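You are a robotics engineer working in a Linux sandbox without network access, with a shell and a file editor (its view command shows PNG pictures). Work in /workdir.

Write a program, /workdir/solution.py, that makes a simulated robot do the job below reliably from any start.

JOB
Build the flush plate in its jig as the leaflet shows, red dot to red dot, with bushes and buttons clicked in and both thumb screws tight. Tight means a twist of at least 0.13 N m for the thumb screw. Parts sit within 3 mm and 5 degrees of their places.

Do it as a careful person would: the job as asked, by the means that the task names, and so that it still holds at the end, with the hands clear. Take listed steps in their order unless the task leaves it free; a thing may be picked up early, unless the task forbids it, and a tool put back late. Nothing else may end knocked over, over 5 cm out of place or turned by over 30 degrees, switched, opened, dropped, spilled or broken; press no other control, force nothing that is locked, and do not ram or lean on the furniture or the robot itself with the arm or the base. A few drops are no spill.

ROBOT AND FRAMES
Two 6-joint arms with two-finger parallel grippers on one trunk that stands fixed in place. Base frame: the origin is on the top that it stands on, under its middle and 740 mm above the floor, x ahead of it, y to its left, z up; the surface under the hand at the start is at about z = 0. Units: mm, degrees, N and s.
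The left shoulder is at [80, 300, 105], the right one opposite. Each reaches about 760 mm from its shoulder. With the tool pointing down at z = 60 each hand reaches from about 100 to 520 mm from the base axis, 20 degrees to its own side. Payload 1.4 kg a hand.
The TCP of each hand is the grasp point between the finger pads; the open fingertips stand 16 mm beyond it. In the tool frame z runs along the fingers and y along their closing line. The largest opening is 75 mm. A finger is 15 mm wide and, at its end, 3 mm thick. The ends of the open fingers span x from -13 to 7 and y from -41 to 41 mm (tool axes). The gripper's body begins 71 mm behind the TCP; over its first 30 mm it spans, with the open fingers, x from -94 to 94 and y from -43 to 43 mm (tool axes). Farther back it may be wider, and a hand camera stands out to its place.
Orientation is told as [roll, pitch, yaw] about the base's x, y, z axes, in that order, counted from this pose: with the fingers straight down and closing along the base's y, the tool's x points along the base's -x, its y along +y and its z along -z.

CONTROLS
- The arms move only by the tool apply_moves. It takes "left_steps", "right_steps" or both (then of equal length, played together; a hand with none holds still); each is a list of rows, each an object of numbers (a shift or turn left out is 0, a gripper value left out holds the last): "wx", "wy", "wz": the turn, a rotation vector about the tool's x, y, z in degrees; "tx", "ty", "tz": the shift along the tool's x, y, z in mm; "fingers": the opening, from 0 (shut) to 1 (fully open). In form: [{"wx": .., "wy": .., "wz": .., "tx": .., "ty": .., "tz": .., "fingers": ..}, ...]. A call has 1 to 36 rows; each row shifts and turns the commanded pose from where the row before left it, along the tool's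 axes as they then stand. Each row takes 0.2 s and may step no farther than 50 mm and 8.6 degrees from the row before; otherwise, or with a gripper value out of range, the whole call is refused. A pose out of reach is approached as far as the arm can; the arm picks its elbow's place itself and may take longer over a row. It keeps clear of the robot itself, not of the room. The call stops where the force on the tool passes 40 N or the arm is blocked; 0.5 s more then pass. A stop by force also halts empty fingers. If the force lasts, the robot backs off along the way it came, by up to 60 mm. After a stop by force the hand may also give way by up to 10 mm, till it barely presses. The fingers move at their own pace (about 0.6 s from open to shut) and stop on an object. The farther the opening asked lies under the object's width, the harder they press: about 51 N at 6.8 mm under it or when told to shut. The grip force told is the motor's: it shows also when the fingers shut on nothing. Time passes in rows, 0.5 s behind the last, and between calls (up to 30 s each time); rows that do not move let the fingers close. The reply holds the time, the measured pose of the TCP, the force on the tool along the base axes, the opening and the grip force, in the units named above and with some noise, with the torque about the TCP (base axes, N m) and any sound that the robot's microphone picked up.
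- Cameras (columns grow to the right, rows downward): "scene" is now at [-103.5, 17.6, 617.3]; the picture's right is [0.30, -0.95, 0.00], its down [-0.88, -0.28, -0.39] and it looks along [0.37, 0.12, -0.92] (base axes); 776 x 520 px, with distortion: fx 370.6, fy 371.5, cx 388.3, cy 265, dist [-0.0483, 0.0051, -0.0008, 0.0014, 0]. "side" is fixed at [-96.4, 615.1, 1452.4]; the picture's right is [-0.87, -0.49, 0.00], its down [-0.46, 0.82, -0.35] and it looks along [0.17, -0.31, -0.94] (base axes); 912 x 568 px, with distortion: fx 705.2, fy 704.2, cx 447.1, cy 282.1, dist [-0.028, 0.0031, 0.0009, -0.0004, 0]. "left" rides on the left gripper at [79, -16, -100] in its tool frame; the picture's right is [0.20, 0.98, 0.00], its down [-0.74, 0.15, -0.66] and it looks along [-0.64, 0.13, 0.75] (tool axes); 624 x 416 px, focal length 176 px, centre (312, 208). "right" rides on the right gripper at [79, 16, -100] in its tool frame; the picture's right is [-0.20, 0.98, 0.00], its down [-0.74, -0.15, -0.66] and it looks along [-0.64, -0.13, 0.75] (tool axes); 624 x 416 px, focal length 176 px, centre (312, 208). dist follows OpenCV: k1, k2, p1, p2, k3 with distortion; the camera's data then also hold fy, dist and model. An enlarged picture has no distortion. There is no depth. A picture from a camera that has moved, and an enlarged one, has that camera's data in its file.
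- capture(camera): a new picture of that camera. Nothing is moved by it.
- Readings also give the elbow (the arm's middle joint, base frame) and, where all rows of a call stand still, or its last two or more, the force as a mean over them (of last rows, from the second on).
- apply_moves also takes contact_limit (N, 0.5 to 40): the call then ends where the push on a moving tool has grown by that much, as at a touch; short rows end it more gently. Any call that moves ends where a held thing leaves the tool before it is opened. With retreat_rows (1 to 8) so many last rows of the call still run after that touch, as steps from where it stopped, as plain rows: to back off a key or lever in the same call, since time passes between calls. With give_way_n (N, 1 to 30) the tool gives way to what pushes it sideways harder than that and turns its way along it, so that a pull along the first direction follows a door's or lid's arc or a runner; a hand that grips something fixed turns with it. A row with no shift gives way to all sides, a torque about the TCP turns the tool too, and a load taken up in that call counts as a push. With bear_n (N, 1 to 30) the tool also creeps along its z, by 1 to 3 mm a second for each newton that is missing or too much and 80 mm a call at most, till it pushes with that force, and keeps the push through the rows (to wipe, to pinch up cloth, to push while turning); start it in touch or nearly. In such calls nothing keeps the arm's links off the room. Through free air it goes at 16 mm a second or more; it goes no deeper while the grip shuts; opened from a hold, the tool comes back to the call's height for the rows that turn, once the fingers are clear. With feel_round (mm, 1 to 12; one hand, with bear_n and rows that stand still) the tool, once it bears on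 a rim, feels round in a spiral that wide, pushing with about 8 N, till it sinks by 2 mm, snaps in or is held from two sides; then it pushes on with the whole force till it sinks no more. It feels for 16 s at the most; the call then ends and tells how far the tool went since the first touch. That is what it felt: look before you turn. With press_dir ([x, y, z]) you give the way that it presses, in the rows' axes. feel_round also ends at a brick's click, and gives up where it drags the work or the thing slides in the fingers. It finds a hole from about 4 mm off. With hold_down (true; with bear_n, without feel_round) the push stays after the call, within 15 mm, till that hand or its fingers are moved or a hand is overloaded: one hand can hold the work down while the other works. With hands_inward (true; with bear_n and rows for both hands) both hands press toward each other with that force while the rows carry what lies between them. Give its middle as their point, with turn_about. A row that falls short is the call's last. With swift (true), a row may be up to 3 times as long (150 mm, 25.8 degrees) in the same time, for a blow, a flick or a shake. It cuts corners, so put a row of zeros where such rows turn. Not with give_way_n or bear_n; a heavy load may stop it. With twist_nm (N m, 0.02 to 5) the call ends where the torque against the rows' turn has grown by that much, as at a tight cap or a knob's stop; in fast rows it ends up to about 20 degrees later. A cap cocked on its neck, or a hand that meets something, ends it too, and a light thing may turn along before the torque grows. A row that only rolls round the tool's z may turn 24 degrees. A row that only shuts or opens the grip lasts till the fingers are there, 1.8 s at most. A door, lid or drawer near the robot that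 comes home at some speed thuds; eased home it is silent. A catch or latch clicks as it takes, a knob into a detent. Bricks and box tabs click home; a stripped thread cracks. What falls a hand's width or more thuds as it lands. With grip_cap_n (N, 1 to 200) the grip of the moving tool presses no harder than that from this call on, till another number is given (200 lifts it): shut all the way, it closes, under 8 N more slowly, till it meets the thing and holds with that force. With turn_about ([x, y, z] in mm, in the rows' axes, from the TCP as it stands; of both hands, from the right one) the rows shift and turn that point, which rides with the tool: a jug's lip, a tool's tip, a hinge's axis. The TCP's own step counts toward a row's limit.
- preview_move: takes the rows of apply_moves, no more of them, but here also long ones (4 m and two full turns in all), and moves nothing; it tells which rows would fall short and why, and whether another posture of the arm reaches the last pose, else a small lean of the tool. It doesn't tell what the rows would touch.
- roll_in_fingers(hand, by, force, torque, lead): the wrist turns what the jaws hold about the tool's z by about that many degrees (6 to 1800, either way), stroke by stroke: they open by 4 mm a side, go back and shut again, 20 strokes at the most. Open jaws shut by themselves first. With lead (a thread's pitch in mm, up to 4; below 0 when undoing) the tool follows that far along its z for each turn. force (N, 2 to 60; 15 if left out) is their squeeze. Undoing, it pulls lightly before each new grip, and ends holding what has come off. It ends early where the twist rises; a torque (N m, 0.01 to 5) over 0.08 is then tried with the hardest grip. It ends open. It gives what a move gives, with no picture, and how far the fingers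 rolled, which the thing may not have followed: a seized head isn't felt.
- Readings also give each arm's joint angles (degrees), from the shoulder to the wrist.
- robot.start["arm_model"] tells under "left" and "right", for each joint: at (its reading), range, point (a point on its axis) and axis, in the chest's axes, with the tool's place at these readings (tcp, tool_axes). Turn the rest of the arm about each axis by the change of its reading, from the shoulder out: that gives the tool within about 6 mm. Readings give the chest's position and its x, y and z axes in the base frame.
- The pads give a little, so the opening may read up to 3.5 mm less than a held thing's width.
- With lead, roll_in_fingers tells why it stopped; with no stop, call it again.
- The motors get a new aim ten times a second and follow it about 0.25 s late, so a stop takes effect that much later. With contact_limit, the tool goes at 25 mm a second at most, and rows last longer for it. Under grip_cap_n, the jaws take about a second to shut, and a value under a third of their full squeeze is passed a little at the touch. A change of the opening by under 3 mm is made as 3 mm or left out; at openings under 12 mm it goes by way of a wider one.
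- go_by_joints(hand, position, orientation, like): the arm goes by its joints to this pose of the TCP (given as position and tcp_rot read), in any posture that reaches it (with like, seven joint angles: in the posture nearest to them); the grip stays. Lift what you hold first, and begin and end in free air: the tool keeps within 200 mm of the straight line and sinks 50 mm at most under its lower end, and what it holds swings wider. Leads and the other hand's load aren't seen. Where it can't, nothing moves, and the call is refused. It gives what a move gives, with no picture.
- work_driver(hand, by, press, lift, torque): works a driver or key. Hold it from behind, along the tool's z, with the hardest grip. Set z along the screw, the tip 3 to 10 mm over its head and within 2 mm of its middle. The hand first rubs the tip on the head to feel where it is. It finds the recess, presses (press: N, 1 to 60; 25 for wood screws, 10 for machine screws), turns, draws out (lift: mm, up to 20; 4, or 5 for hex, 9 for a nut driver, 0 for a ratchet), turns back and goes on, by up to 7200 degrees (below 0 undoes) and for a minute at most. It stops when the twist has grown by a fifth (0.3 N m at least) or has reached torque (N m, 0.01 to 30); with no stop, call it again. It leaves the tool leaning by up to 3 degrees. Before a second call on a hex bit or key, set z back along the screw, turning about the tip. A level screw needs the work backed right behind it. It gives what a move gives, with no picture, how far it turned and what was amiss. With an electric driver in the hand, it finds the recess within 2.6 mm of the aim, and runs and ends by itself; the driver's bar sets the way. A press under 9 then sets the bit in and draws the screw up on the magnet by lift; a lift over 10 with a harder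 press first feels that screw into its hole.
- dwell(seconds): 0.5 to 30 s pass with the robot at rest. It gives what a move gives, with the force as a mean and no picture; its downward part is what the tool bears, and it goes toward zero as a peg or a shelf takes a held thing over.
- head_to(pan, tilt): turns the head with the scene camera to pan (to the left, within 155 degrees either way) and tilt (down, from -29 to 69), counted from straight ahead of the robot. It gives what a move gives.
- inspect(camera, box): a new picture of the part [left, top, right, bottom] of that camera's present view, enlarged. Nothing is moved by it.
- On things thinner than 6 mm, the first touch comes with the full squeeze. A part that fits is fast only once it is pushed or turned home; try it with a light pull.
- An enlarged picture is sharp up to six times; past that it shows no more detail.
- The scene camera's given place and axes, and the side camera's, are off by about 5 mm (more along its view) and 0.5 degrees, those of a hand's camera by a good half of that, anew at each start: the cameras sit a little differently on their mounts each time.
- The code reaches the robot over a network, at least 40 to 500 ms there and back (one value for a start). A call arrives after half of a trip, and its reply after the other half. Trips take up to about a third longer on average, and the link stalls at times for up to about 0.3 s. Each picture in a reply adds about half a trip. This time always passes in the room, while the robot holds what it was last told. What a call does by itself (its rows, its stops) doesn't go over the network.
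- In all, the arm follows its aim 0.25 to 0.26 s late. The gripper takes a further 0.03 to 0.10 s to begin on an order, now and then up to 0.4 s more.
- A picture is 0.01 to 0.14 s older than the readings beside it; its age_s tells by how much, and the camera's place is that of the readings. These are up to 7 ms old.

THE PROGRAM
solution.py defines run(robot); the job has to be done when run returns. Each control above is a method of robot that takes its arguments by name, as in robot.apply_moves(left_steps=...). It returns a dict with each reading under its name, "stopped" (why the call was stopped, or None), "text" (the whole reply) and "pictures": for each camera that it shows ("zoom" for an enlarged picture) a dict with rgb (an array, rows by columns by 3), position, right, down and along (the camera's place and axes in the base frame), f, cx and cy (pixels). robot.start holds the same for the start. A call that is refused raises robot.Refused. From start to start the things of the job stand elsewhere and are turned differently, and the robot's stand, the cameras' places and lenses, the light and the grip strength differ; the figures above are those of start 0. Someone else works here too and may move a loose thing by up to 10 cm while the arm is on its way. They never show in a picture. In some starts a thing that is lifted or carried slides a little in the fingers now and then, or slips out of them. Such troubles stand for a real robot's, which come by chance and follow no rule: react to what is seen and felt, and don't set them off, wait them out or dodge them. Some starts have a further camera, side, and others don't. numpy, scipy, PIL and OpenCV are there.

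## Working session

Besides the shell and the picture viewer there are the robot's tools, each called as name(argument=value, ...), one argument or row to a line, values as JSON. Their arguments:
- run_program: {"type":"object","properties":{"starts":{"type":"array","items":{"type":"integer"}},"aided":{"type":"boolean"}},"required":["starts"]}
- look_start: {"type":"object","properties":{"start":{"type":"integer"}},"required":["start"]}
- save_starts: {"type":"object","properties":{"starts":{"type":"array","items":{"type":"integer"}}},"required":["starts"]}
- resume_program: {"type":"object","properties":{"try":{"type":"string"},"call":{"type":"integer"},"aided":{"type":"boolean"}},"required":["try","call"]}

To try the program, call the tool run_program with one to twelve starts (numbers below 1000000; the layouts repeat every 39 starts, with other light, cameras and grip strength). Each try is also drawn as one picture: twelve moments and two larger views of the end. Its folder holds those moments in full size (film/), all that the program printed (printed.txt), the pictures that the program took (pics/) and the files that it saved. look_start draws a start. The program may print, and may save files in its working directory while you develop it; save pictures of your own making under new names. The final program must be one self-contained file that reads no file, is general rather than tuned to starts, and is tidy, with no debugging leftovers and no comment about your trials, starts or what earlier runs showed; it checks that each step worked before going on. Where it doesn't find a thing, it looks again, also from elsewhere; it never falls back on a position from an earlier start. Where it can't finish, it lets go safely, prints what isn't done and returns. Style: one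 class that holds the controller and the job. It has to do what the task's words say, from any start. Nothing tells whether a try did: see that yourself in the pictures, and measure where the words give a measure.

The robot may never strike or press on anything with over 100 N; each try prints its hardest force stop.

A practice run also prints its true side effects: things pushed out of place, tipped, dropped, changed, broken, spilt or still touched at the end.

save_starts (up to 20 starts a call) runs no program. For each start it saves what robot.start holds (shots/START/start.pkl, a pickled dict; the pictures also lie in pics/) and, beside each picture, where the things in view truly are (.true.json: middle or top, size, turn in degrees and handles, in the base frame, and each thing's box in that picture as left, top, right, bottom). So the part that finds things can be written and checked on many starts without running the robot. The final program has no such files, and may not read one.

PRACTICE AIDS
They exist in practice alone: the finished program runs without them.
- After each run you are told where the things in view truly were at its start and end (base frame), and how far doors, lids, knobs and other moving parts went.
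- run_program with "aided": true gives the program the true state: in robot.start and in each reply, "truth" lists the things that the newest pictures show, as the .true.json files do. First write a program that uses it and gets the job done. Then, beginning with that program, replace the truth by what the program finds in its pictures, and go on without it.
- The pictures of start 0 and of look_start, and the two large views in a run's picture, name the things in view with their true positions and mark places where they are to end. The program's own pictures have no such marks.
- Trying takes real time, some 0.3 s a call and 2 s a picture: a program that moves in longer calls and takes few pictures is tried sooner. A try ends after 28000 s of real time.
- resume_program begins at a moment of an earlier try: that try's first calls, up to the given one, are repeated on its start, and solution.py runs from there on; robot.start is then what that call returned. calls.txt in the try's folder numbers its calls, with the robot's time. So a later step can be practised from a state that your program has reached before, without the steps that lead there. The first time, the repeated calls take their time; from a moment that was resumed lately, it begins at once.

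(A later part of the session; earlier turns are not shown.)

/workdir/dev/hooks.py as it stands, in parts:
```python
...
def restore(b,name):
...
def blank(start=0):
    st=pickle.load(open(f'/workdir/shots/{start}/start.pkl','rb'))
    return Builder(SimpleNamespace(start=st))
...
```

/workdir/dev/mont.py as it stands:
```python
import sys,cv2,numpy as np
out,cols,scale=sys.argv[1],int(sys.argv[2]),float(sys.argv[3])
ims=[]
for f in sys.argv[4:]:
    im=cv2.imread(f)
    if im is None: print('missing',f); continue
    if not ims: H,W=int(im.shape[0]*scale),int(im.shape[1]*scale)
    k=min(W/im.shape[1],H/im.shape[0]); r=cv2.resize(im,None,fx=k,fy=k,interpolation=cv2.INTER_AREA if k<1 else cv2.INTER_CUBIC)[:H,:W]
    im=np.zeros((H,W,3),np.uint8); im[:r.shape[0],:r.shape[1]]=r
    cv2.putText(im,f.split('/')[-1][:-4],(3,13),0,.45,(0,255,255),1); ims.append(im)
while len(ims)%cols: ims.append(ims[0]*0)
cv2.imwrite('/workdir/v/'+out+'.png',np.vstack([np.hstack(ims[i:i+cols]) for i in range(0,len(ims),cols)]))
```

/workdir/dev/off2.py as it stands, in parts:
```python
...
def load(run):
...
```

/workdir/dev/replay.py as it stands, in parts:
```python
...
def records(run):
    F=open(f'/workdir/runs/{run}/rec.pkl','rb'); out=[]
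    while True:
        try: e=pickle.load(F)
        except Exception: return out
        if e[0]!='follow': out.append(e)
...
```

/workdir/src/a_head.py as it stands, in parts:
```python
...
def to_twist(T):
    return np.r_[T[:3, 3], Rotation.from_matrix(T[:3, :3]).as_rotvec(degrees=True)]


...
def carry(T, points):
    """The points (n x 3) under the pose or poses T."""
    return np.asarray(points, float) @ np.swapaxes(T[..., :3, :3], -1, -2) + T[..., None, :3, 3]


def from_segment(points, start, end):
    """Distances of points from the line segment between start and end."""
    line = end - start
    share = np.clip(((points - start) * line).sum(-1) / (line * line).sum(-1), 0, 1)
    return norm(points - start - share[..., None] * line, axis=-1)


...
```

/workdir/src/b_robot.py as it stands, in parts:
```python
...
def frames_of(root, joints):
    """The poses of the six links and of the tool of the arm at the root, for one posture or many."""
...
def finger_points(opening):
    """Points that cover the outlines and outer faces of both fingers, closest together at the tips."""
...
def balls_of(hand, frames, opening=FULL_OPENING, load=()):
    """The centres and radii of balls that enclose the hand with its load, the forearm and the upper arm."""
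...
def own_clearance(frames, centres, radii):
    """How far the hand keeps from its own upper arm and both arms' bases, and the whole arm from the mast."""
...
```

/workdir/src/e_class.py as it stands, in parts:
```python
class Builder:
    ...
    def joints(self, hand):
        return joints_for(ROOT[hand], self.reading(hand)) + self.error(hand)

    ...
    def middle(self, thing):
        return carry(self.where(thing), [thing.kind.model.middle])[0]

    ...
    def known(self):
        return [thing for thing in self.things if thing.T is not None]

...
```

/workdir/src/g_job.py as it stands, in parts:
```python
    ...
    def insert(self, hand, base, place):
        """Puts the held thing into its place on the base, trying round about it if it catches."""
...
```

```bash
cd /workdir/tmp/w && python3 - <<'E'
import json,glob,numpy as np
for s in range(39):
    f=glob.glob(f'/workdir/shots/{s}/pics/*scene.true.json')+glob.glob(f'/workdir/shots/{s}/*true.json')
    seen={}
    for g in glob.glob(f'/workdir/shots/{s}/**/*.true.json',recursive=True):
        d=json.load(open(g)); L=d if isinstance(d,list) else d['things']
        for u in L:
            seen[(u['name'],tuple(np.round(u['centre'])))]=u
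    if s==0: print(list(seen.values())[0])
    rack=[u for (n,c),u in seen.items() if n=='parts board']
    for (n,c),u in seen.items():
        z=u['centre'][2]
        nominal={'blue push rod':5.5,'green push rod':5.5,'rocker':5,'guide bush':9,'thumb screw':11,'large button':8,'small button':8,'spring':45,'back frame':16,'face plate':7}.get(n)
        if nominal is not None and abs(z-nominal)>1.6: print(s,n,c,'tilt',u.get('tilt'),'rack',rack[0]['centre'] if rack else None, rack[0].get('turn') if rack else None)
E
```

```text
{'name': 'back frame', 'centre': [219.0, 504.0, 16.0], 'size': [260.0, 100.0, 32.0], 'yaw': 118.0, 'tilt': 0, 'foot_top_z': [0.0, 33.0], 'box': [440, 0, 624, 109]}
0 green push rod (np.float64(213.0), np.float64(-129.0), np.float64(21.0)) tilt 4 rack None None
6 thumb screw (np.float64(319.0), np.float64(-100.0), np.float64(15.0)) tilt 180 rack None None
9 blue push rod (np.float64(236.0), np.float64(-225.0), np.float64(21.0)) tilt 6 rack None None
22 thumb screw (np.float64(263.0), np.float64(102.0), np.float64(15.0)) tilt 180 rack None None
25 thumb screw (np.float64(175.0), np.float64(-341.0), np.float64(15.0)) tilt 180 rack None None
27 thumb screw (np.float64(240.0), np.float64(-601.0), np.float64(27.0)) tilt 0 rack None None
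29 green push rod (np.float64(235.0), np.float64(44.0), np.float64(22.0)) tilt 0 rack None None
32 thumb screw (np.float64(244.0), np.float64(59.0), np.float64(27.0)) tilt 0 rack None None
33 green push rod (np.float64(209.0), np.float64(207.0), np.float64(15.0)) tilt 36 rack None None
35 thumb screw (np.float64(278.0), np.float64(-50.0), np.float64(15.0)) tilt 180 rack None None
38 thumb screw (np.float64(243.0), np.float64(-300.0), np.float64(15.0)) tilt 180 rack None None
```

```bash
cd /workdir/runs/043_start195 && awk -F'[][]' '{split($2,a," "); if (a[1]>=616 && a[1]<=655) print}' log.txt | cut -c1-200 | head -60; grep -E "heard|snap|pop" ../043_start205/log.txt | cut -c1-220 | head; grep -n "STEP click" ../043_start205/log.txt
```

```text
[ 616 1282.0]   apply l 13   -> [215.6 580.5 219.3] F [ 1.2 -1.  -1.1] w 21.1 0.0  
[ 617 1286.9]   apply r 21  f=75 -> [  35.2 -124.2   79.9] F [1.2 0.2 0. ] w 74.9 0.1  
[ 618 1292.0] see r jig  OK sup 0.82 seen 0.42 chi 0.2 d [-0.5  0.4  0.7  0.   0.2 -0.1] [295.4 180.7  -0.3] tilt 0.1 yaw -89.9
[ 618 1292.0] see r rack  OK sup 0.90 seen 0.69 chi 0.1 d [-0.1 -0.4 -0.1 -0.   0.  -0.1] [ 277.1 -138.8    0.1] tilt 0.2 yaw -87.3
[ 618 1292.0] see r frame  OK sup 0.66 seen 0.32 chi 0.9 d [ 0.3  0.6 -0.1 -0.  -0.  -0.1] [295.5 180.4  17.2] tilt 0.1 yaw -89.8
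[ 619 1292.0] see r rocker  OK sup 0.63 seen 1.00 chi 8.1 d [ 0.4  0.9 -0.6  0.9 -0.1 -0.4] [  60.2 -162.3    4.4] tilt 2.0 yaw -69.5
[ 620 1292.0]   apply r 1  f=56 -> [  35.1 -124.3   78.9] F [ 1.  -0.8  0.1] w 56.8 0.1  
[ 622 1295.0]   apply r 5   -> [  33.8 -130.3   39. ] F [ 2.7 -1.8 -0.2] w 56.6 0.1  
[ 623 1297.2] see r rocker  OK sup 0.65 seen 1.00 chi 0.5 d [-0.3 -0.4  0.2 -0.1  0.1 -0.3] [  60.2 -162.3    4.4] tilt 2.0 yaw -69.5
[ 624 1297.2]   apply r 1   -> [  33.5 -130.9   36.6] F [ 0.7  0.  -0.7] w 56.6 0.1  
[ 625 1298.8]   apply r 1   -> [  33.3 -131.    37. ] F [-0.7  1.   0.5] w 56.6 0.1  
[ 626 1299.9]   apply r 1   -> [  33.4 -131.4   36.2] F [-1.6  4.7  4. ] w 56.6 0.0  
[ 627 1300.9]   apply r 1   -> [  33.  -131.9   35.9] F [-0.8  2.9  2.1] w 56.5 0.1  
[ 628 1302.0]   apply r 4 {'contact_limit': 12}  -> [  33.  -131.8   35.9] F [-0.3  2.2  2.4] w 56.5 0.0  {'right hand out of reach, approached as far as the arm can': "row 2 (row 2: the arm would mee
[ 629 1303.3]   apply r 1   -> [  33.  -131.8   35.9] F [0.  2.  2.1] w 56.5 0.0  
[ 630 1304.3]   apply r 1   -> [  33.  -131.8   35.9] F [-0.1  1.7  2.4] w 56.5 0.2  {'right hand out of reach, approached as far as the arm can': "row 1 (row 1: the arm would meet the robot's body; s
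[ 631 1305.4]   apply r 1   -> [  33.  -131.8   35.9] F [0.4 2.8 1.5] w 56.5 0.1  {'right hand out of reach, approached as far as the arm can': "row 1 (row 1: the arm would meet the robot's body; shor
[ 632 1306.5]   apply r 1   -> [  33.  -131.8   35.9] F [0.  2.4 2.4] w 56.5 0.1  {'right hand out of reach, approached as far as the arm can': "row 1 (row 1: the arm would meet the robot's body; shor
[ 632 1307.5] SETBACK put in a rocker : something holds the right hand back
[ 633 1307.5]   apply r 1   -> [  33.  -131.8   35.9] F [-0.4  0.5  2. ] w 56.6 0.1  
[ 634 1308.6]   apply r 4   -> [  35.4 -138.8   53.6] F [-1.5  1.8 -1.3] w 56.6 0.1  
[ 635 1310.2]   apply r 1  f=75 -> [  32.9 -132.    56.1] F [-0.9  1.8 -1.1] w 74.6 0.0  
[ 636 1311.5] see r jig  OK sup 0.79 seen 0.37 chi 1.2 d [ 1.1 -1.3 -3.5 -0.1 -0.3  0.1] [295.4 180.7  -0.3] tilt 0.1 yaw -89.9
[ 636 1311.5] see r rack  OK sup 0.86 seen 0.63 chi 1.5 d [ 0.4  0.8  0.5 -0.  -0.1  0.1] [ 277.6 -138.7    0.1] tilt 0.2 yaw -87.3
[ 636 1311.5] see r frame  OK sup 0.64 seen 0.30 chi 0.7 d [-0.   0.3  0.1 -0.1 -0.  -0. ] [295.5 180.4  17.2] tilt 0.1 yaw -89.8
[ 636 1311.5] STEP fit rocker
[ 636 1311.5] PLAN rocker [  60.2 -162.3    4.4] tilt 2.1 yaw -69.5 right cost 11.3 rise 6 w 38 q [100. -26. 146.  57. -16. -79.] tilt 17 
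[ 637 1311.5]   apply r 1  f=75 -> [  37.7 -139.3   75.1] F [ 1.4 -0.6 -2.6] w 74.7 0.1  
[ 638 1313.5] see r jig  OK sup 0.82 seen 0.36 chi 1.1 d [-2.4 -1.6  2.2 -0.1  0.4  0.1] [295.4 180.7  -0.3] tilt 0.1 yaw -89.9
[ 638 1313.5] see r rack  OK sup 0.89 seen 0.63 chi 0.3 d [-0.3  0.2 -0.3 -0.   0.   0.1] [ 277.6 -138.7    0.1] tilt 0.2 yaw -87.2
[ 638 1313.5] see r frame  OK sup 0.64 seen 0.34 chi 0.6 d [ 0.   0.4  0.  -0.  -0.  -0. ] [295.6 180.4  17.2] tilt 0.1 yaw -89.8
[ 639 1313.5] see r rocker  OK sup 0.62 seen 0.99 chi 3.4 d [ 0.8  0.9 -1.8  0.1  0.1 -0.3] [  60.2 -162.4    4.4] tilt 2.1 yaw -69.6
[ 640 1313.5]   apply r 1  f=56 -> [  38.6 -139.1   76.3] F [-1.4 -0.2  0.3] w 57.1 0.1  
[ 642 1316.3]   apply r 6   -> [  32.3 -130.2   37.8] F [-0.5 -1.1  0.5] w 57.0 0.0  
[ 643 1318.7] see r rocker  OK sup 0.66 seen 0.99 chi 0.9 d [-0.1  0.4 -0.1 -0.1  0.  -0.4] [  60.2 -162.4    4.4] tilt 2.1 yaw -69.6
[ 644 1318.7]   apply r 1   -> [  32.1 -131.3   36.3] F [-0.8  1.8  2.3] w 57.0 0.0  
[ 645 1320.3]   apply r 1   -> [  32.2 -131.8   36.5] F [-1.2  2.2  0.9] w 57.0 0.1  
[ 646 1321.4]   apply r 1   -> [  32.2 -131.7   36.5] F [-1.   2.1  1.7] w 57.0 0.0  
[ 647 1322.5]   apply r 1   -> [  32.2 -131.7   36.5] F [-1.5  2.3  1.3] w 57.0 0.1  {'right hand out of reach, approached as far as the arm can': "row 1 (row 1: the arm would meet the robot's body; s
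[ 648 1323.5]   apply r 4 {'contact_limit': 12}  -> [  32.2 -131.6   36.4] F [-0.8  2.2  1.9] w 57.0 0.0  {'right hand out of reach, approached as far as the arm can': "row 2 (row 2: the arm would mee
[ 649 1324.8]   apply r 1   -> [  32.2 -131.7   36.4] F [-1.   3.   2.2] w 57.0 0.1  
[ 650 1325.9]   apply r 1   -> [  32.2 -131.7   36.4] F [-2.   3.   1.8] w 57.0 0.0  {'right hand out of reach, approached as far as the arm can': "row 1 (row 1: the arm would meet the robot's body; s
[ 651 1326.9]   apply r 1   -> [  32.2 -131.7   36.4] F [-0.5  2.9  2.5] w 57.0 0.1  {'right hand out of reach, approached as far as the arm can': "row 1 (row 1: the arm would meet the robot's body; s
[ 652 1328.0]   apply r 1   -> [  32.2 -131.7   36.4] F [-1.   2.6  2.5] w 57.0 0.0  {'right hand out of reach, approached as far as the arm can': "row 1 (row 1: the arm would meet the robot's body; s
[ 652 1329.1] SETBACK put in a rocker : something holds the right hand back
[ 652 1329.1] CRASH mething holds the right hand back
[ 652 1329.1] DUMP crash.pkl
[  97  111.4]   apply l 1   -> [294.3 335.1  35.9] F [-0.5  1.2 25. ] w 16.7 58.8  {'heard': 'snap'}
[ 871 1222.9]   apply l 1   -> [296.1 327.4  72.9] F [ 1.2  0.5 13.4] w 30.3 0.1  {'heard': 'snap'}
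[ 891 1238.7]   apply l 1   -> [297.7 219.1  72.2] F [ 1.  0. 15.] w 30.3 0.0  {'heard': 'snap'}
199:[ 148  156.4] STEP click bush
1195:[ 861 1215.1] STEP click large button
1218:[ 878 1228.1] STEP click small button
```

```bash
cd /workdir/runs/043_start205 && awk -F'[][]' '{split($2,a," "); if (a[1]>=126 && a[1]<=180) print}' log.txt | grep -v "see " | cut -c1-170 | head -60; cd /workdir/tmp/w; python3 - <<'E'
import sys; sys.path.insert(0,'/workdir/dev')
from replay import *
R=records('043_start205')
for n,(k,kw,r) in enumerate(R,1):
    if 'heard' in r: print(n,k,r['heard'])
    if 120<n<185 and 'truth' in r:
        L=r['truth'] if isinstance(r['truth'],list) else r['truth']['things']
        print(n,[(u['centre'],u['tilt']) for u in L if 'bush' in u['name']]) if k in('capture','inspect') else None
E
```

```text
[ 126  141.9] TRUTH bush l est-true [ 0.3  0.5 -0.2] deep 0.4 side 0.5 tilt 0  0.3 
[ 127  141.9]   apply l 1   -> [297.1 221.5  50.2] F [4.2 0.1 0.5] w 16.7 58.7  
[ 128  143.0]   apply l 1   -> [295.7 221.5  50.8] F [-1.   0.1 -1.4] w 16.7 59.2  
[ 129  143.8]   apply l 1   -> [295.6 223.   51.1] F [-0.4 -0.5 -1.1] w 16.7 58.6  
[ 130  144.6]   apply l 1   -> [298.4 221.   52.8] F [3.6 2.3 0.7] w 16.7 59.1  
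[ 131  145.4]   apply l 1   -> [296.9 222.9  52. ] F [ 3.7 -0.4  1.7] w 16.7 59.0  
[ 132  146.2]   apply l 4   -> [297.6 222.   44.6] F [0.5 0.5 1.7] w 16.7 59.4  
[ 132  147.6] SINK bush True from [-0.1  0.9 10.2] to [0.7 0.  2.8] early 2.5
[ 134  147.6]   apply l 1   -> [298.4 223.7  41.4] F [-0.2  0.4 10. ] w 16.7 58.6  
[ 136  148.5]   apply l 1   -> [298.4 223.4  40.7] F [ 1.   0.2 16.2] w 16.7 59.2  
[ 138  149.4]   apply l 1   -> [298.8 224.4  40. ] F [-0.1 -1.3 21.9] w 16.7 59.2  
[ 140  150.3]   apply l 1   -> [298.8 224.5  38.5] F [-1.5  0.1 25.2] w 16.7 58.6  
[ 142  151.2]   apply l 1   -> [298.7 223.4  40.3] F [-1.5 -1.1  8.3] w 16.7 58.7  
[ 143  152.2]   apply l 1   -> [297.6 222.2  41.8] F [-3.  -0.9  0.2] w 16.7 58.6  
[ 144  153.0]   apply l 1   -> [297.6 222.1  41.7] F [-2.  -0.5  0.9] w 16.7 59.5  
[ 145  153.8]   apply l 1  f=27 -> [297.8 222.   41.7] F [-1.6 -1.5  0.3] w 26.5 0.1  
[ 146  154.8]   apply l 5   -> [298.5 221.7  86.7] F [-0.7  0.4 -1.2] w 26.5 0.1  
[ 148  156.4] DONE fit bush False [-0.   0.   0.1] tilt 0.2 yaw -0.3
[ 148  156.4] DUMP c148.pkl
[ 148  156.4] STEP click bush
[ 149  156.4]   apply l 7  f=75 -> [297.5 218.2  88.7] F [ 0.6  0.4 -0.1] w 74.8 0.0  
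[ 152  159.0]   apply l 5  f=8 -> [299.2 216.4  54.3] F [-0.7  1.1  1.6] w 7.1 0.1  
[ 153  161.2]   apply l 4   -> [297.2 216.4  49.2] F [ 1.9 -0.3  4.5] w 7.1 0.2  
[ 155  162.6]   apply l 1   -> [297.3 216.9  48.6] F [ 0.3 -0.2  8.4] w 7.1 0.4  
[ 157  163.5]   apply l 1   -> [297.2 217.6  47.9] F [-0.6 -0.2 14. ] w 7.1 0.0  
[ 159  164.5]   apply l 1   -> [297.  217.5  47.4] F [-1.6  0.3 20.9] w 7.1 0.1  
[ 161  165.3]   apply l 1   -> [295.9 218.2  45.2] F [-0.9 -0.5 25.5] w 7.1 0.4  
[ 163  166.2]   apply l 1   -> [296.9 217.   48.2] F [-4.3  1.9 14.5] w 7.1 0.2  
[ 164  167.1]   apply l 1   -> [297.3 217.2  49.2] F [-2.3  0.9  2.6] w 7.1 0.0  
[ 165  167.9]   apply l 1  f=8 -> [298.2 217.3  54.8] F [ 4.7 -1.6  0.6] w 7.1 0.1  
[ 166  168.8]   apply l 4   -> [299.  215.7  49.3] F [0.2 0.  4.4] w 7.1 0.0  
[ 168  170.2]   apply l 1   -> [299.2 215.9  48.6] F [1.  0.7 8.3] w 7.1 0.0  
[ 170  171.1]   apply l 1   -> [299.5 216.5  47.9] F [ 1.3 -0.5 14.7] w 7.1 0.0  
[ 172  172.0]   apply l 1   -> [299.2 216.1  47.5] F [ 0.8  0.8 19.5] w 7.1 0.3  
[ 174  172.9]   apply l 1   -> [298.8 216.9  46.4] F [-1.5 -0.1 23.3] w 7.1 0.2  
[ 176  173.8]   apply l 1   -> [296.6 216.8  43. ] F [ 1.2 -0.9 29.9] w 7.1 0.3  
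[ 178  174.7]   apply l 1   -> [299.3 215.4  47.9] F [-2.8  0.8 13.4] w 7.1 0.1  
[ 179  175.6]   apply l 1   -> [299.7 215.   49. ] F [-3.4  0.3  0.7] w 7.1 0.1  
[ 180  176.4]   apply l 5   -> [299.2 214.3  94.7] F [ 0.7 -0.5 -2. ] w 7.1 0.1  
97 apply_moves snap
121 [([74.0, 32.0, 26.0], 0), ([295.0, 342.0, 23.0], 0)]
123 [([296.0, 217.0, 73.0], 0), ([295.0, 342.0, 23.0], 0)]
124 [([296.0, 217.0, 73.0], 0), ([295.0, 342.0, 23.0], 0)]
126 [([294.0, 218.0, 37.0], 0), ([295.0, 342.0, 23.0], 0)]
147 [([295.0, 218.0, 23.0], 0), ([295.0, 342.0, 23.0], 0)]
148 [([295.0, 218.0, 23.0], 0), ([295.0, 342.0, 23.0], 0)]
150 [([295.0, 218.0, 23.0], 0), ([295.0, 342.0, 23.0], 0)]
151 [([295.0, 218.0, 23.0], 0), ([295.0, 342.0, 23.0], 0)]
182 [([295.0, 218.0, 23.0], 0), ([295.0, 342.0, 23.0], 0)]
183 [([295.0, 218.0, 23.0], 0), ([295.0, 342.0, 23.0], 0)]
871 apply_moves snap
891 apply_moves snap
```

```bash
cd /workdir/tmp/w; python3 - <<'E'
import sys; sys.path.insert(0,'/workdir/dev')
from replay import *
b=blank(); restore(b,'/workdir/runs/043_start195/crash.pkl')
h='right'; q=b.joints(h); print(q,b.offset[h],b.slack[h], to_twist(inv(ROOT[h])@b.root[h]))
for name,fr in(('read',frames_of(ROOT[h],q-b.offset[h])),('true',frames_of(b.root[h],q))):
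    c,r=balls_of(h,fr,57); print(name,own_clearance(fr,c,r),fr[6][:3,3])
    n=-8
    beyond=np.abs(c[:n]-(46.5,-300,0))-(19,65,55); print(' base',norm(np.maximum(beyond,0),axis=-1)-29.5-r[:n])
    print(' upper',from_segment(c[:n],*(f[None,:3,3] for f in fr[1:3]))-36-r[:n])
    print(c[:n])
E
grep -h "meet" /workdir/runs/043_start195/log.txt | cut -c100-400 | head -3
```

```text
[100.3 -26.7 143.9  59.2 -16.3 -79.5] [ 0.7  0.4 -0.6  4.2 -1.5  0.6] [ 0.2 -0.   0.   0.1 -0.2  0.4] [15.4  1.  -6.4 -0.2 -0.5  0. ]
read 11.726952699566922 [  32.2 -132.4   36.2]
 base [22.9 89.3 11.7 79.  37.6 84.  41.6 90.4 99.2]
 upper [ 82.1 142.6  43.5 115.8  53.7 105.6  60.  117.7  82.2]
[[  37.9 -167.6   36.6]
 [  15.  -101.8   42.7]
 [  39.5 -174.2   90.1]
 [  15.2 -104.5   96.5]
 [  84.7 -153.1  124.5]
 [  65.7  -98.5  129.5]
 [  19.5 -145.5  130. ]
 [ -75.2 -160.1  126.6]
 [  37.5 -146.6  210.3]]
true 1.1240345321269416 [  53.6 -146.6   29.6]
 base [ 8.9 74.5  1.1 65.6 35.1 75.  30.9 67.9 93. ]
 upper [ 67.4 128.7  31.5 104.2  47.2  97.5  51.1 108.3  79.6]
[[  59.9 -181.6   32.8]
 [  35.5 -116.    33.1]
 [  58.9 -184.4   86.6]
 [  33.1 -115.1   87. ]
 [ 102.  -160.1  121.6]
 [  81.8 -105.7  121.9]
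 [  36.5 -153.5  123.4]
 [ -57.7 -170.3  116.5]
 [  50.5 -148.7  204.3]]
5 0.0  {'right hand out of reach, approached as far as the arm can': "row 2 (row 2: the arm would meet the robot's body; short by 6.0 mm and 0.0 degrees)"}
ut of reach, approached as far as the arm can': "row 1 (row 1: the arm would meet the robot's body; short by 12.0 mm and 0.0 degrees)"}
of reach, approached as far as the arm can': "row 1 (row 1: the arm would meet the robot's body; short by 12.0 mm and 0.0 degrees)"}
```

```bash
cd /workdir/runs; grep -n "stopped" 043_start211/log.txt | grep -v twist | cut -c1-260 | head -4; echo; awk -F'[][]' '{split($2,a," "); if (a[1]>=160 && a[1]<=207) print}' 043_start231/log.txt | grep -v "see " | cut -c1-190 | head -32; echo; awk -F'[][]' '{split($2,a," "); if (a[1]>=143 && a[1]<=160) print}' 043_start221/log.txt | grep -v "see " | cut -c1-190 | head -20; echo; grep -E "screw" 043_start197/log.txt | grep -E "PLAN|SHOVE|recog|SETB" | cut -c1-230 | head -20
```

```text
235:[ 173  198.3]   apply l 4 {'contact_limit': 12}  -> [602.7 -25.4  48.2] F [-2.6  1.5 -0.5] w 38.4 0.0 stopped in row 2 (left hand): the force on the tool changed by as much as was asked; the commanded pose now lies on the row's line, as far along as the to
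713:[ 486  570.3]   apply l 4   -> [284.4 404.5  63. ] F [0.7 0.4 0. ] w 20.6 26.5 stopped in row 4 (left hand): the force on the tool passed its limit at 40 N (the readings are from after the stop); the commanded pose is now the measured one {'stops so far': 
739:[ 502  589.5]   apply r 5 {'contact_limit': 12}  -> [501.6  64.7  57.7] F [3.8 2.6 0.3] w 46.2 0.0 stopped in row 3 (right hand): the force on the tool changed by as much as was asked; the commanded pose now lies on the row's line, as far along as the tool
1062:[ 752 1128.6]   apply l 4 {'contact_limit': 12}  -> [ 388.7 -106.8   41.3] F [-0.9  1.4 -0.9] w 75.0 0.1 stopped in row 3 (left hand): the force on the tool changed by as much as was asked; the commanded pose now lies on the row's line, as far along as th

[ 160  187.5]   apply l 1  f=75 -> [249.3 161.1  97.1] F [-1.5 -1.  -0.4] w 74.9 0.1  
[ 162  188.7] DONE click bush True [-0.1  0.2  0.1] tilt 0.6 yaw 0.4
[ 162  188.7] DUMP c162.pkl
[ 162  188.7] STEP fit blue rod
[ 162  188.7] PLAN blue rod [ 159.6 -265.4    7. ] tilt 79.2 yaw 19.4 right cost 16.5 rise 6 w 14 q [ 19.   8. 132.  66.   1.   1.] tilt 27 
[ 163  188.7]   apply l 15   -> [226.2 590.6 218.4] F [-1.3 -4.  -4.7] w 74.9 0.0  
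[ 164  194.4]   apply r 10  f=75 -> [ 203.1 -248.3   75. ] F [1.6 0.  0.5] w 74.9 0.0  
[ 167  197.0]   apply r 1  f=19 -> [ 202.  -249.1   74.3] F [1.  0.  0.4] w 18.7 0.0  
[ 169  198.8]   apply r 6   -> [ 166.4 -258.9   38.4] F [-0.2  0.6  1.7] w 18.7 0.1  
[ 171  200.8]   apply r 1   -> [ 165.8 -260.    36.3] F [-0.9  0.2  1.2] w 18.7 0.0  
[ 172  201.9]   apply r 4 {'contact_limit': 12}  -> [ 165.7 -260.7   27.4] F [-0.5 -0.2  9.8] w 18.7 0.0  
[ 173  203.5]   apply r 1   -> [ 165.4 -260.3   27.5] F [-2.5 -0.5  9.6] w 18.7 0.1  
[ 174  204.3]   apply r 1   -> [ 165.9 -260.4   26.4] F [ 1.8  0.4 16.8] w 18.7 0.1  
[ 175  205.1]   apply r 1   -> [ 165.9 -259.7   25.3] F [-0.7 -3.3 23.6] w 18.7 0.1  
[ 176  206.0]   apply r 1   -> [ 163.7 -260.1   24.3] F [ 1.6 -4.6 27.3] w 18.7 0.1  
[ 176  206.8] SETBACK put in a blue rod : something holds the right hand back
[ 177  206.8]   apply r 1   -> [ 163.9 -260.    24.3] F [-0.2 -4.4 25.5] w 18.7 0.0  
[ 178  207.6]   apply r 5   -> [ 175.8 -256.5   30.6] F [-1.  -0.6 -1.5] w 18.7 0.1  
[ 179  209.3]   apply r 4   -> [ 174.6 -257.4   58.1] F [ 1.4  1.2 -1.6] w 18.7 0.1  
[ 180  210.7]   apply r 1  f=75 -> [ 174.9 -257.3   58.6] F [ 0.4  0.5 -1. ] w 74.9 0.0  
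[ 181  211.9] STEP fit blue rod
[ 181  211.9] SHOVE blue rod [ 159.8 -265.8    7. ] tilt 80.7 yaw 18.6 right cost 2.1 q [  2. -12. 147.  65.   6. -45.] tilt 21 [ 131.5 -246.5   19.1] -> [ 205.1 -320.    19.1]
[ 182  211.9]   apply r 11  f=75 -> [ 187.8 -203.4  133.5] F [ 2.7 -0.1  0.3] w 74.9 0.1  
[ 185  221.4]   apply r 1 {'grip_cap_n': 15} f=8 -> [ 187.8 -203.1  134.4] F [ 1.3  1.1 -0.1] w 7.9 0.0  
[ 186  227.0]   PREVIEW right hand would fall short: row 7, 8 (row 7: the arm would meet the robot's body; short by 7.0 mm and 0.0 degrees; anot
[ 186  227.0] SHOVED [ 159.8 -265.8    7. ] tilt 80.8 yaw 18.6
[ 186  227.0] SHOVE blue rod [ 159.8 -265.8    7. ] tilt 80.8 yaw 18.6 right cost 2.7 q [  2. -12. 147.  65.   6. -45.] tilt 21 [ 131.4 -246.6   19.1] -> [ 212.1 -327.2   19.1]
[ 187  227.0]   apply r 1  f=75 -> [ 188.7 -202.4  131.5] F [ 0.7 -0.5  1.4] w 74.9 0.0  
[ 190  235.3]   apply r 1 {'grip_cap_n': 15} f=8 -> [ 187.7 -202.1  130.9] F [ 0.  -1.3  0.4] w 7.9 0.0  
[ 191  240.9]   PREVIEW right hand would fall short: row 7 (row 7: the arm would meet the robot's body; short by 3.0 mm and 0.0 degrees; another
[ 191  240.9] SHOVED [ 159.7 -266.     7. ] tilt 80.8 yaw 18.5
[ 191  240.9] SHOVE blue rod [ 159.7 -266.     7. ] tilt 80.8 yaw 18.5 right cost 3.2 q [ 29. -12. 145.  68.  -0.  75.] tilt 21 [ 161.5 -293.4   19.2] -> [ 129.4 -173.7   19.2]

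[ 143  156.2]   apply r 1   -> [ 293.6 -255.9   39. ] F [ 0.3 -0.9  0.5] w 16.6 56.7  
[ 144  157.0]   apply r 1  f=27 -> [ 293.5 -255.9   39. ] F [ 2.5 -0.2  0. ] w 26.7 0.0  
[ 145  158.2]   apply r 5   -> [ 294.2 -255.2   84.6] F [-3.4 -1.4 -1.9] w 26.7 0.0  
[ 147  159.8] DONE fit bush True [ 0.1 -0.1 -0. ] tilt 0.8 yaw 0.4
[ 147  159.8] DUMP c147.pkl
[ 147  159.8] STEP fit bush
[ 147  159.8] SHOVE bush [ 594.7 -741.4    8. ] tilt 0.7 yaw -3.3 right cost 12.4 q [-35.  72.  39.  15.  -2.  97.] tilt 55 [ 607.6 -754.9   22. ] -> [ 531.5 -719.4   22. ]
[ 148  159.8]   apply r 30  f=75 -> [ 615.9 -751.5   79.1] F [-3.5  3.6  1.5] w 75.0 0.1  
[ 151  173.7]   apply r 1 {'grip_cap_n': 15} f=0 -> [ 614.7 -752.6   68.7] F [-1.2  1.5 -0.5] w 0.0 26.1  
[ 153  179.4]   apply r 5   -> [ 609.  -752.6   41.3] F [ 3.2 -2.6  0.5] w 0.0 26.5  
[ 154  181.1]   apply r 1   -> [ 609.8 -752.7   40.4] F [ 0.3 -0.3  0.8] w 0.0 26.6  
[ 155  181.9]   apply r 5 {'contact_limit': 12}  -> [ 609.6 -752.5   38.8] F [ 1.1 -0.9  0.3] w 0.0 26.8 stopped in row 2 (right hand): the force on the tool changed by as much as was asked;
[ 156  182.9]   apply r 1   -> [ 609.6 -754.8   15.9] F [ 4.2 -3.1  0.3] w 0.0 26.1  
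[ 157  183.7]   apply r 1   -> [ 611.5 -753.5   14.6] F [-9.1  5.3  2.3] w 0.0 26.5  
[ 158  184.5]   apply r 1   -> [ 610.7 -755.9   14.8] F [ 5.7 -4.5  1.7] w 0.0 26.5  
[ 159  185.3]   apply r 1   -> [ 611.2 -755.    14.6] F [ 4.2 -2.6  1.3] w 0.0 26.2  
[ 159  186.1] SETBACK put in a bush : something holds the right hand back
[ 160  186.1]   apply r 1  f=12 -> [ 614.6 -754.6   19. ] F [-4.1  3.3  2.6] w 11.7 0.0  

[  23   31.3] recognise 23 [ 354. -500.] bush -> screw [ 350.4 -492.7   11.1] tilt 90.8 yaw 152.5 screw:0.67(0.64,0) screw:0.62(0.52,0) screw:0.62(0.54,0)
[  24   31.3] recognise 24 [ 384. -484.] bush -> None  spring:0.47(0.22,0) spring:0.43(0.21,0) screw:0.38(0.37,1)
[  27   31.3] recognise 27 [ 332. -554.] bush -> screw [ 312.5 -562.8   11.1] tilt 90.6 yaw 36.8 screw:0.58(0.32,0) spring:0.55(0.38,0) spring:0.55(0.38,0)
[  28   31.3] recognise 28 [ 212. -196.] bush -> None  screw:0.45(0.46,1) screw:0.42(0.44,1) screw:0.37(0.48,1)
[  29   31.3] recognise 29 [ 212. -250.] bush -> None  screw:0.30(0.33,1) screw:0.29(0.31,1) screw:0.26(0.34,1)
[  30   31.3] recognise 30 [ 386. -416.] bush -> None  screw:0.51(0.70,1) screw:0.48(0.70,1) screw:0.46(0.71,1)
[  39   51.5] recognise 39 [ 386. -482.] bush -> None  spring:0.49(0.22,0) spring:0.45(0.22,0) screw:0.33(0.34,1)
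[  41   51.5] recognise 41 [ 166. -788.] bush -> None  spring:0.53(0.24,0) spring:0.51(0.24,0) screw:0.27(0.27,-1)
[  55   79.5] recognise 55 [ 384. -484.] bush -> None  spring:0.43(0.22,0) spring:0.42(0.22,0) screw:0.39(0.37,1)
[  57   79.5] recognise 57 [ 386. -410.] bush -> None  screw:0.52(0.71,1) screw:0.48(0.71,1) screw:0.47(0.70,1)
[  71   94.7] recognise 71 [   10. -1012.] bush -> None  screw:0.33(0.29,0) screw:0.28(0.28,0) screw:0.26(0.29,0)
[  89  129.3] recognise 89 [ 294. -806.] bush -> screw [ 306.7 -798.    11.1] tilt 90.4 yaw -173.8 screw:0.57(0.47,0) screw:0.56(0.45,0) screw:0.53(0.40,0)
[  92  129.3] recognise 92 [ 192. -640.] bush -> None  screw:0.21(0.26,0) screw:0.21(0.25,0) screw:0.21(0.25,0)
[ 109  166.7] recognise 109 [ 142. -350.] bush -> bush [ 137.9 -346.5    8. ] tilt 1.1 yaw 1.5 bush:0.70(0.44,1) bush:0.54(0.44,-1) screw:0.45(0.33,-1)
[ 565  779.7] PLAN screw [ 347.8 -494.8   11.1] tilt 90.9 yaw 152.3 right cost 8.5 rise 16 w 6 q [-32.  27.  93.  51.   0.   4.] tilt 8 via [ 157.4 -581.5   11.1] tilt 90.0 yaw -150.0
[ 586  811.6] PLAN screw [ 157.4 -581.5   11.1] tilt 90.0 yaw -150.0 right cost 4.4 rise 6 w 22 q [-92.  33. 102.  67.  31. -52.] tilt 37 
[ 610  847.8] SETBACK put in a screw : no grasp takes the screw to its place
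[ 619  874.9] recognise 619 [ 384. -180.] bush -> None  spring:0.50(0.23,0) spring:0.46(0.23,0) screw:0.44(0.41,1)
[ 620  874.9] recognise 620 [ 212. -396.] bush -> None  screw:0.26(0.30,1) screw:0.23(0.29,1) screw:0.21(0.29,1)
[ 630  891.5] recognise 630 [ 154. -608.] bush -> screw [ 164.  -608.    11.1] tilt 98.2 yaw -166.3 screw:0.55(0.33,0) spring:0.49(0.38,0) bush:0.48(0.31,0)
```

```bash
cd /workdir/runs; awk -F'[][]' '{split($2,a," "); if (a[1]>=608 && a[1]<=780) print}' 043_start197/log.txt | grep -vE "apply|jig  OK|frame  OK|rack  OK|plate  OK" | cut -c1-190 | head -50; python3 /workdir/dev/mont.py out 2 0.8 043_start197/o/0027.jpg 043_start197/o/0630.jpg
```

```text
[ 609  847.8] see r rack  NO sup 0.00 seen 0.00 chi 0.0 d [0. 0. 0. 0. 0. 0.] [ 265.3 -640.9    0.2] tilt 0.2 yaw -90.0
[ 610  847.8] see r screw  OK sup 0.69 seen 0.78 chi 0.5 d [-0.4  0.2 -0.  -0.3 -0.2 -2.1] [ 296.  -206.6   53.5] tilt 0.2 yaw -92.1
[ 610  847.8] DONE fit screw False [-0.2  0.   0.1] tilt 0.3 yaw -2.1
[ 610  847.8] DUMP c610.pkl
[ 610  847.8] STEP fit screw
[ 610  847.8] SETBACK put in a screw : no grasp takes the screw to its place
[ 614  867.1] see r jig  NO sup 0.00 seen 0.00 chi 0.0 d [0. 0. 0. 0. 0. 0.] [ 295.8 -320.5   -0.3] tilt 0.1 yaw -90.0
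[ 614  867.1] see r rack  NO sup 0.00 seen 0.00 chi 0.0 d [0. 0. 0. 0. 0. 0.] [ 265.3 -640.9    0.2] tilt 0.2 yaw -90.1
[ 614  867.1] STEP fit screw
[ 619  874.9] recognise 619 [ 384. -180.] bush -> None  spring:0.50(0.23,0) spring:0.46(0.23,0) screw:0.44(0.41,1)
[ 620  874.9] recognise 620 [ 212. -396.] bush -> None  screw:0.26(0.30,1) screw:0.23(0.29,1) screw:0.21(0.29,1)
[ 622  880.3] see s rack  NO sup 0.00 seen 0.00 chi 0.0 d [0. 0. 0. 0. 0. 0.] [ 265.2 -641.2    0.2] tilt 0.2 yaw -90.0
[ 624  883.6] see s rack  NO sup 0.00 seen 0.00 chi 0.0 d [0. 0. 0. 0. 0. 0.] [ 265.2 -641.3    0.2] tilt 0.2 yaw -90.0
[ 625  883.6] recognise 625 [ 212. -188.] bush -> None  spring:0.43(0.24,0) spring:0.43(0.20,0) spring:0.41(0.21,0)
[ 629  891.5] see s rack  NO sup 0.00 seen 0.00 chi 0.0 d [0. 0. 0. 0. 0. 0.] [ 265.3 -641.3    0.2] tilt 0.2 yaw -90.0
[ 630  891.5] recognise 630 [ 154. -608.] bush -> screw [ 164.  -608.    11.1] tilt 98.2 yaw -166.3 screw:0.55(0.33,0) spring:0.49(0.38,0) bush:0.48(0.31,0)
[ 630  891.5] see s screw  OK sup 0.77 seen 0.32 chi 0.6 d [-3.  -6.6 -0.2  0.   0.9 -0. ] [ 163.4 -604.4   11.1] tilt 99.1 yaw -166.3
[ 632  895.3] see s rack  NO sup 0.00 seen 0.00 chi 0.0 d [0. 0. 0. 0. 0. 0.] [ 265.3 -641.3    0.2] tilt 0.2 yaw -90.1
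[ 634  898.4] PLAN screw [ 163.5 -604.4   11.1] tilt 99.1 yaw -166.3 right cost 6.8 rise 6 w 22 q [-62.  17. 109.  53.   1.  76.] tilt 2 via [  13.  -610.    11.1] tilt 90.0 yaw 0.0
[ 637  902.9] see r screw  NO sup 0.03 seen 1.00 chi 0.6 d [-0.7 -1.1  0.6  0.1  0.  -0. ] [ 163.5 -604.4   11.1] tilt 99.1 yaw -166.3
[ 638  902.9] recognise 638 [ 352. -546.] bush -> None  bush:0.26(0.26,0) bush:0.22(0.24,0) bush:0.22(0.24,0)
[ 639  902.9] recognise 639 [ 350. -528.] bush -> None  spring:0.31(0.20,0) bush:0.23(0.25,0) bush:0.21(0.25,0)
[ 640  902.9] recognise 640 [ 350. -604.] bush -> None  bush:0.22(0.25,0) bush:0.21(0.24,0) spring:0.20(0.23,0)
[ 641  902.9] recognise 641 [ 350. -658.] bush -> None  
[ 646  916.6] recognise 646 [ 386. -178.] bush -> None  spring:0.48(0.23,0) spring:0.47(0.23,0) screw:0.45(0.40,1)
[ 647  916.6] recognise 647 [ 212. -418.] bush -> None  screw:0.47(0.31,1) screw:0.39(0.32,1) screw:0.23(0.32,1)
[ 648  916.6] recognise 648 [ 210. -358.] bush -> None  
[ 649  916.6] recognise 649 [ 210. -330.] bush -> None  
[ 651  924.0] see s rack  NO sup 0.00 seen 0.00 chi 0.0 d [0. 0. 0. 0. 0. 0.] [ 265.5 -641.1    0.3] tilt 0.2 yaw -90.0
[ 653  927.4] see s rack  NO sup 0.00 seen 0.00 chi 0.0 d [0. 0. 0. 0. 0. 0.] [ 265.6 -641.2    0.3] tilt 0.2 yaw -90.0
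[ 654  927.4] recognise 654 [ 212. -214.] bush -> None  screw:0.24(0.34,1) screw:0.18(0.34,1) screw:0.09(0.34,1)
[ 655  927.4] recognise 655 [ 384. -164.] bush -> None  spring:0.47(0.23,0) spring:0.43(0.23,0) spring:0.37(0.22,0)
[ 659  936.5] see s rack  NO sup 0.00 seen 0.00 chi 0.0 d [0. 0. 0. 0. 0. 0.] [ 265.6 -641.2    0.3] tilt 0.2 yaw -90.0
[ 660  936.5] recognise 660 [ 148. -602.] bush -> screw [ 157.5 -601.1   11.1] tilt 99.0 yaw -167.6 screw:0.55(0.33,0) spring:0.49(0.38,0) bush:0.48(0.30,0)
[ 660  936.5] see s screw  OK sup 0.85 seen 0.44 chi 0.2 d [-1.6 -2.4 -1.2  0.1  0.5  0. ] [ 158.6 -600.1   11.1] tilt 99.5 yaw -167.6
[ 662  940.3] see s rack  NO sup 0.00 seen 0.00 chi 0.0 d [0. 0. 0. 0. 0. 0.] [ 265.6 -641.2    0.3] tilt 0.2 yaw -90.0
[ 664  943.4] PLAN screw [ 158.5 -600.1   11.1] tilt 99.5 yaw -167.6 right cost 7.0 rise 6 w 22 q [-63.  15. 111.  52.   1.  75.] tilt 2 via [ 157.4 -581.5   11.1] tilt 90.0 yaw -150.0
[ 667  947.8] see r screw  NO sup 0.04 seen 1.00 chi 1.4 d [-0.4  1.3 -0.8 -0.1  0.   0.2] [ 158.5 -600.1   11.1] tilt 99.5 yaw -167.6
[ 668  947.8] recognise 668 [ 352. -526.] bush -> None  spring:0.43(0.20,0) spring:0.42(0.20,0) spring:0.37(0.21,0)
[ 669  947.8] recognise 669 [ 352. -506.] bush -> None  spring:0.42(0.20,0) spring:0.42(0.20,0) bush:0.26(0.25,0)
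[ 670  947.8] recognise 670 [ 354. -572.] bush -> None  spring:0.19(0.22,0) bush:0.19(0.25,0) spring:0.19(0.22,0)
[ 675  959.9] recognise 675 [ 330. -558.] bush -> None  spring:0.46(0.20,0) spring:0.42(0.20,0)
[ 676  959.9] recognise 676 [ 384. -172.] bush -> None  spring:0.47(0.23,0) spring:0.43(0.23,0) screw:0.43(0.37,1)
[ 677  959.9] recognise 677 [ 210. -214.] bush -> None  screw:0.52(0.31,1) screw:0.41(0.31,1) screw:0.29(0.31,1)
[ 678  959.9] recognise 678 [ 212. -406.] bush -> None  screw:0.39(0.31,1) screw:0.36(0.31,1) screw:0.35(0.31,1)
[ 679  959.9] recognise 679 [ 210. -260.] bush -> None  
[ 681  968.6] see s rack  NO sup 0.00 seen 0.00 chi 0.0 d [0. 0. 0. 0. 0. 0.] [ 265.4 -641.     0.3] tilt 0.2 yaw -90.0
[ 683  971.9] see s rack  NO sup 0.00 seen 0.00 chi 0.0 d [0. 0. 0. 0. 0. 0.] [ 265.5 -641.1    0.3] tilt 0.2 yaw -90.0
[ 684  971.9] recognise 684 [ 212. -194.] bush -> None  screw:0.51(0.24,1) spring:0.42(0.24,0) spring:0.42(0.20,0)
[ 688  979.6] see s rack  NO sup 0.00 seen 0.00 chi 0.0 d [0. 0. 0. 0. 0. 0.] [ 265.5 -641.1    0.3] tilt 0.2 yaw -90.0
```

```bash
cd /workdir/tmp/w; python3 - <<'E'
import sys; sys.path.insert(0,'/workdir/dev')
from replay import *
run='043_start231'
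b=blank(); restore(b,f'/workdir/runs/{run}/c162.pkl'); R=records(run)
h='right'
for n in (169,171,172,173,176):
    b.reply=R[n-1][2]
    q=b.joints(h)
    for name,fr in(('read',frames_of(ROOT[h],q-b.offset[h])),('true',frames_of(b.root[h],q))):
        c,r=balls_of(h,fr,19); 
        beyond=np.abs(c[:-8]-(46.5,-300,0))-(19,65,55)
        print(n,name,round(own_clearance(fr,c,r),1),fr[6][:3,3],'tip z',carry(fr[6],finger_points(19.))[:,2].min().round(1),' base',norm(np.maximum(beyond,0),axis=-1)-29.5-r[:-8])
print(b.offset[h],to_twist(inv(ROOT[h])@b.root[h]))
print([ (t.name,b.middle(t)) for t in b.known() if norm(b.middle(t)-(160,-265,0))<150])
E
python3 /workdir/dev/mont.py out2 2 0.8 /workdir/runs/043_start231/o/0166.jpg /workdir/runs/043_start231/o/0170.jpg
```

```text
169 read 5.6 [ 166.4 -258.9   38.4] tip z 22.7  base [ 59.2  49.7  84.4  74.4 129.  114.6  89.9  93.4 164.9]
169 true 3.6 [ 168.1 -261.9   37.9] tip z 22.5  base [ 61.4  51.1  86.3  75.2 130.7 114.7  90.9  93.8 165.2]
171 read 5.5 [ 165.8 -260.    36.3] tip z 20.5  base [ 58.6  49.4  84.   74.3 128.7 114.5  89.6  93.  164.7]
171 true 3.5 [ 167.4 -263.    35.9] tip z 20.4  base [ 60.7  50.7  85.9  75.1 130.4 114.6  90.7  93.5 165.1]
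172 read 4.4 [ 165.7 -260.7   27.4] tip z 11.6  base [ 58.6  49.2  82.5  72.3 128.1 113.3  86.3  85.4 160.6]
172 true 2.4 [ 167.4 -263.7   27. ] tip z 11.5  base [ 60.8  50.6  84.5  73.3 129.9 113.5  87.4  86.  161.1]
173 read 4.5 [ 165.4 -260.3   27.5] tip z 11.7  base [ 58.2  49.   82.4  72.5 128.  113.6  86.5  85.8 161. ]
173 true 2.5 [ 167.1 -263.3   27.1] tip z 11.5  base [ 60.3  50.4  84.3  73.4 129.7 113.8  87.6  86.4 161.4]
176 read 3.9 [ 163.7 -260.1   24.3] tip z 8.5  base [ 56.6  47.3  80.7  70.6 126.5 111.8  84.3  83.1 158.6]
176 true 1.8 [ 165.4 -263.2   23.9] tip z 8.3  base [ 58.8  48.7  82.7  71.6 128.3 112.1  85.5  83.7 159.1]
[ 0.4 -0.2  0.1  0.7 -1.4  0.5] [ 3.1  1.6 -2.7 -0.2 -0.3  0. ]
[('blue rod', array([ 151.6, -268.2,    5.4])), ('green rod', array([ 287.5, -302. ,    5.8])), ('screw', array([ 253.7, -229.6,   11.1]))]
```

```bash
cd /workdir/runs; python3 /workdir/dev/mont.py out 3 0.8 043_start197/o/0027.jpg 043_start197/o/0630.jpg 043_start197/o/0660.jpg 043_start231/o/0166.jpg 043_start231/o/0170.jpg 043_start231/o/0181.jpg; ls 043_start231/o | sed -n '/016/,/019/p' | head -12
```

```text
0016.jpg
0017.jpg
0018.jpg
0019.jpg
0161.jpg
0162.jpg
0165.jpg
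0166.jpg
0170.jpg
0181.jpg
0183.jpg
0184.jpg
```

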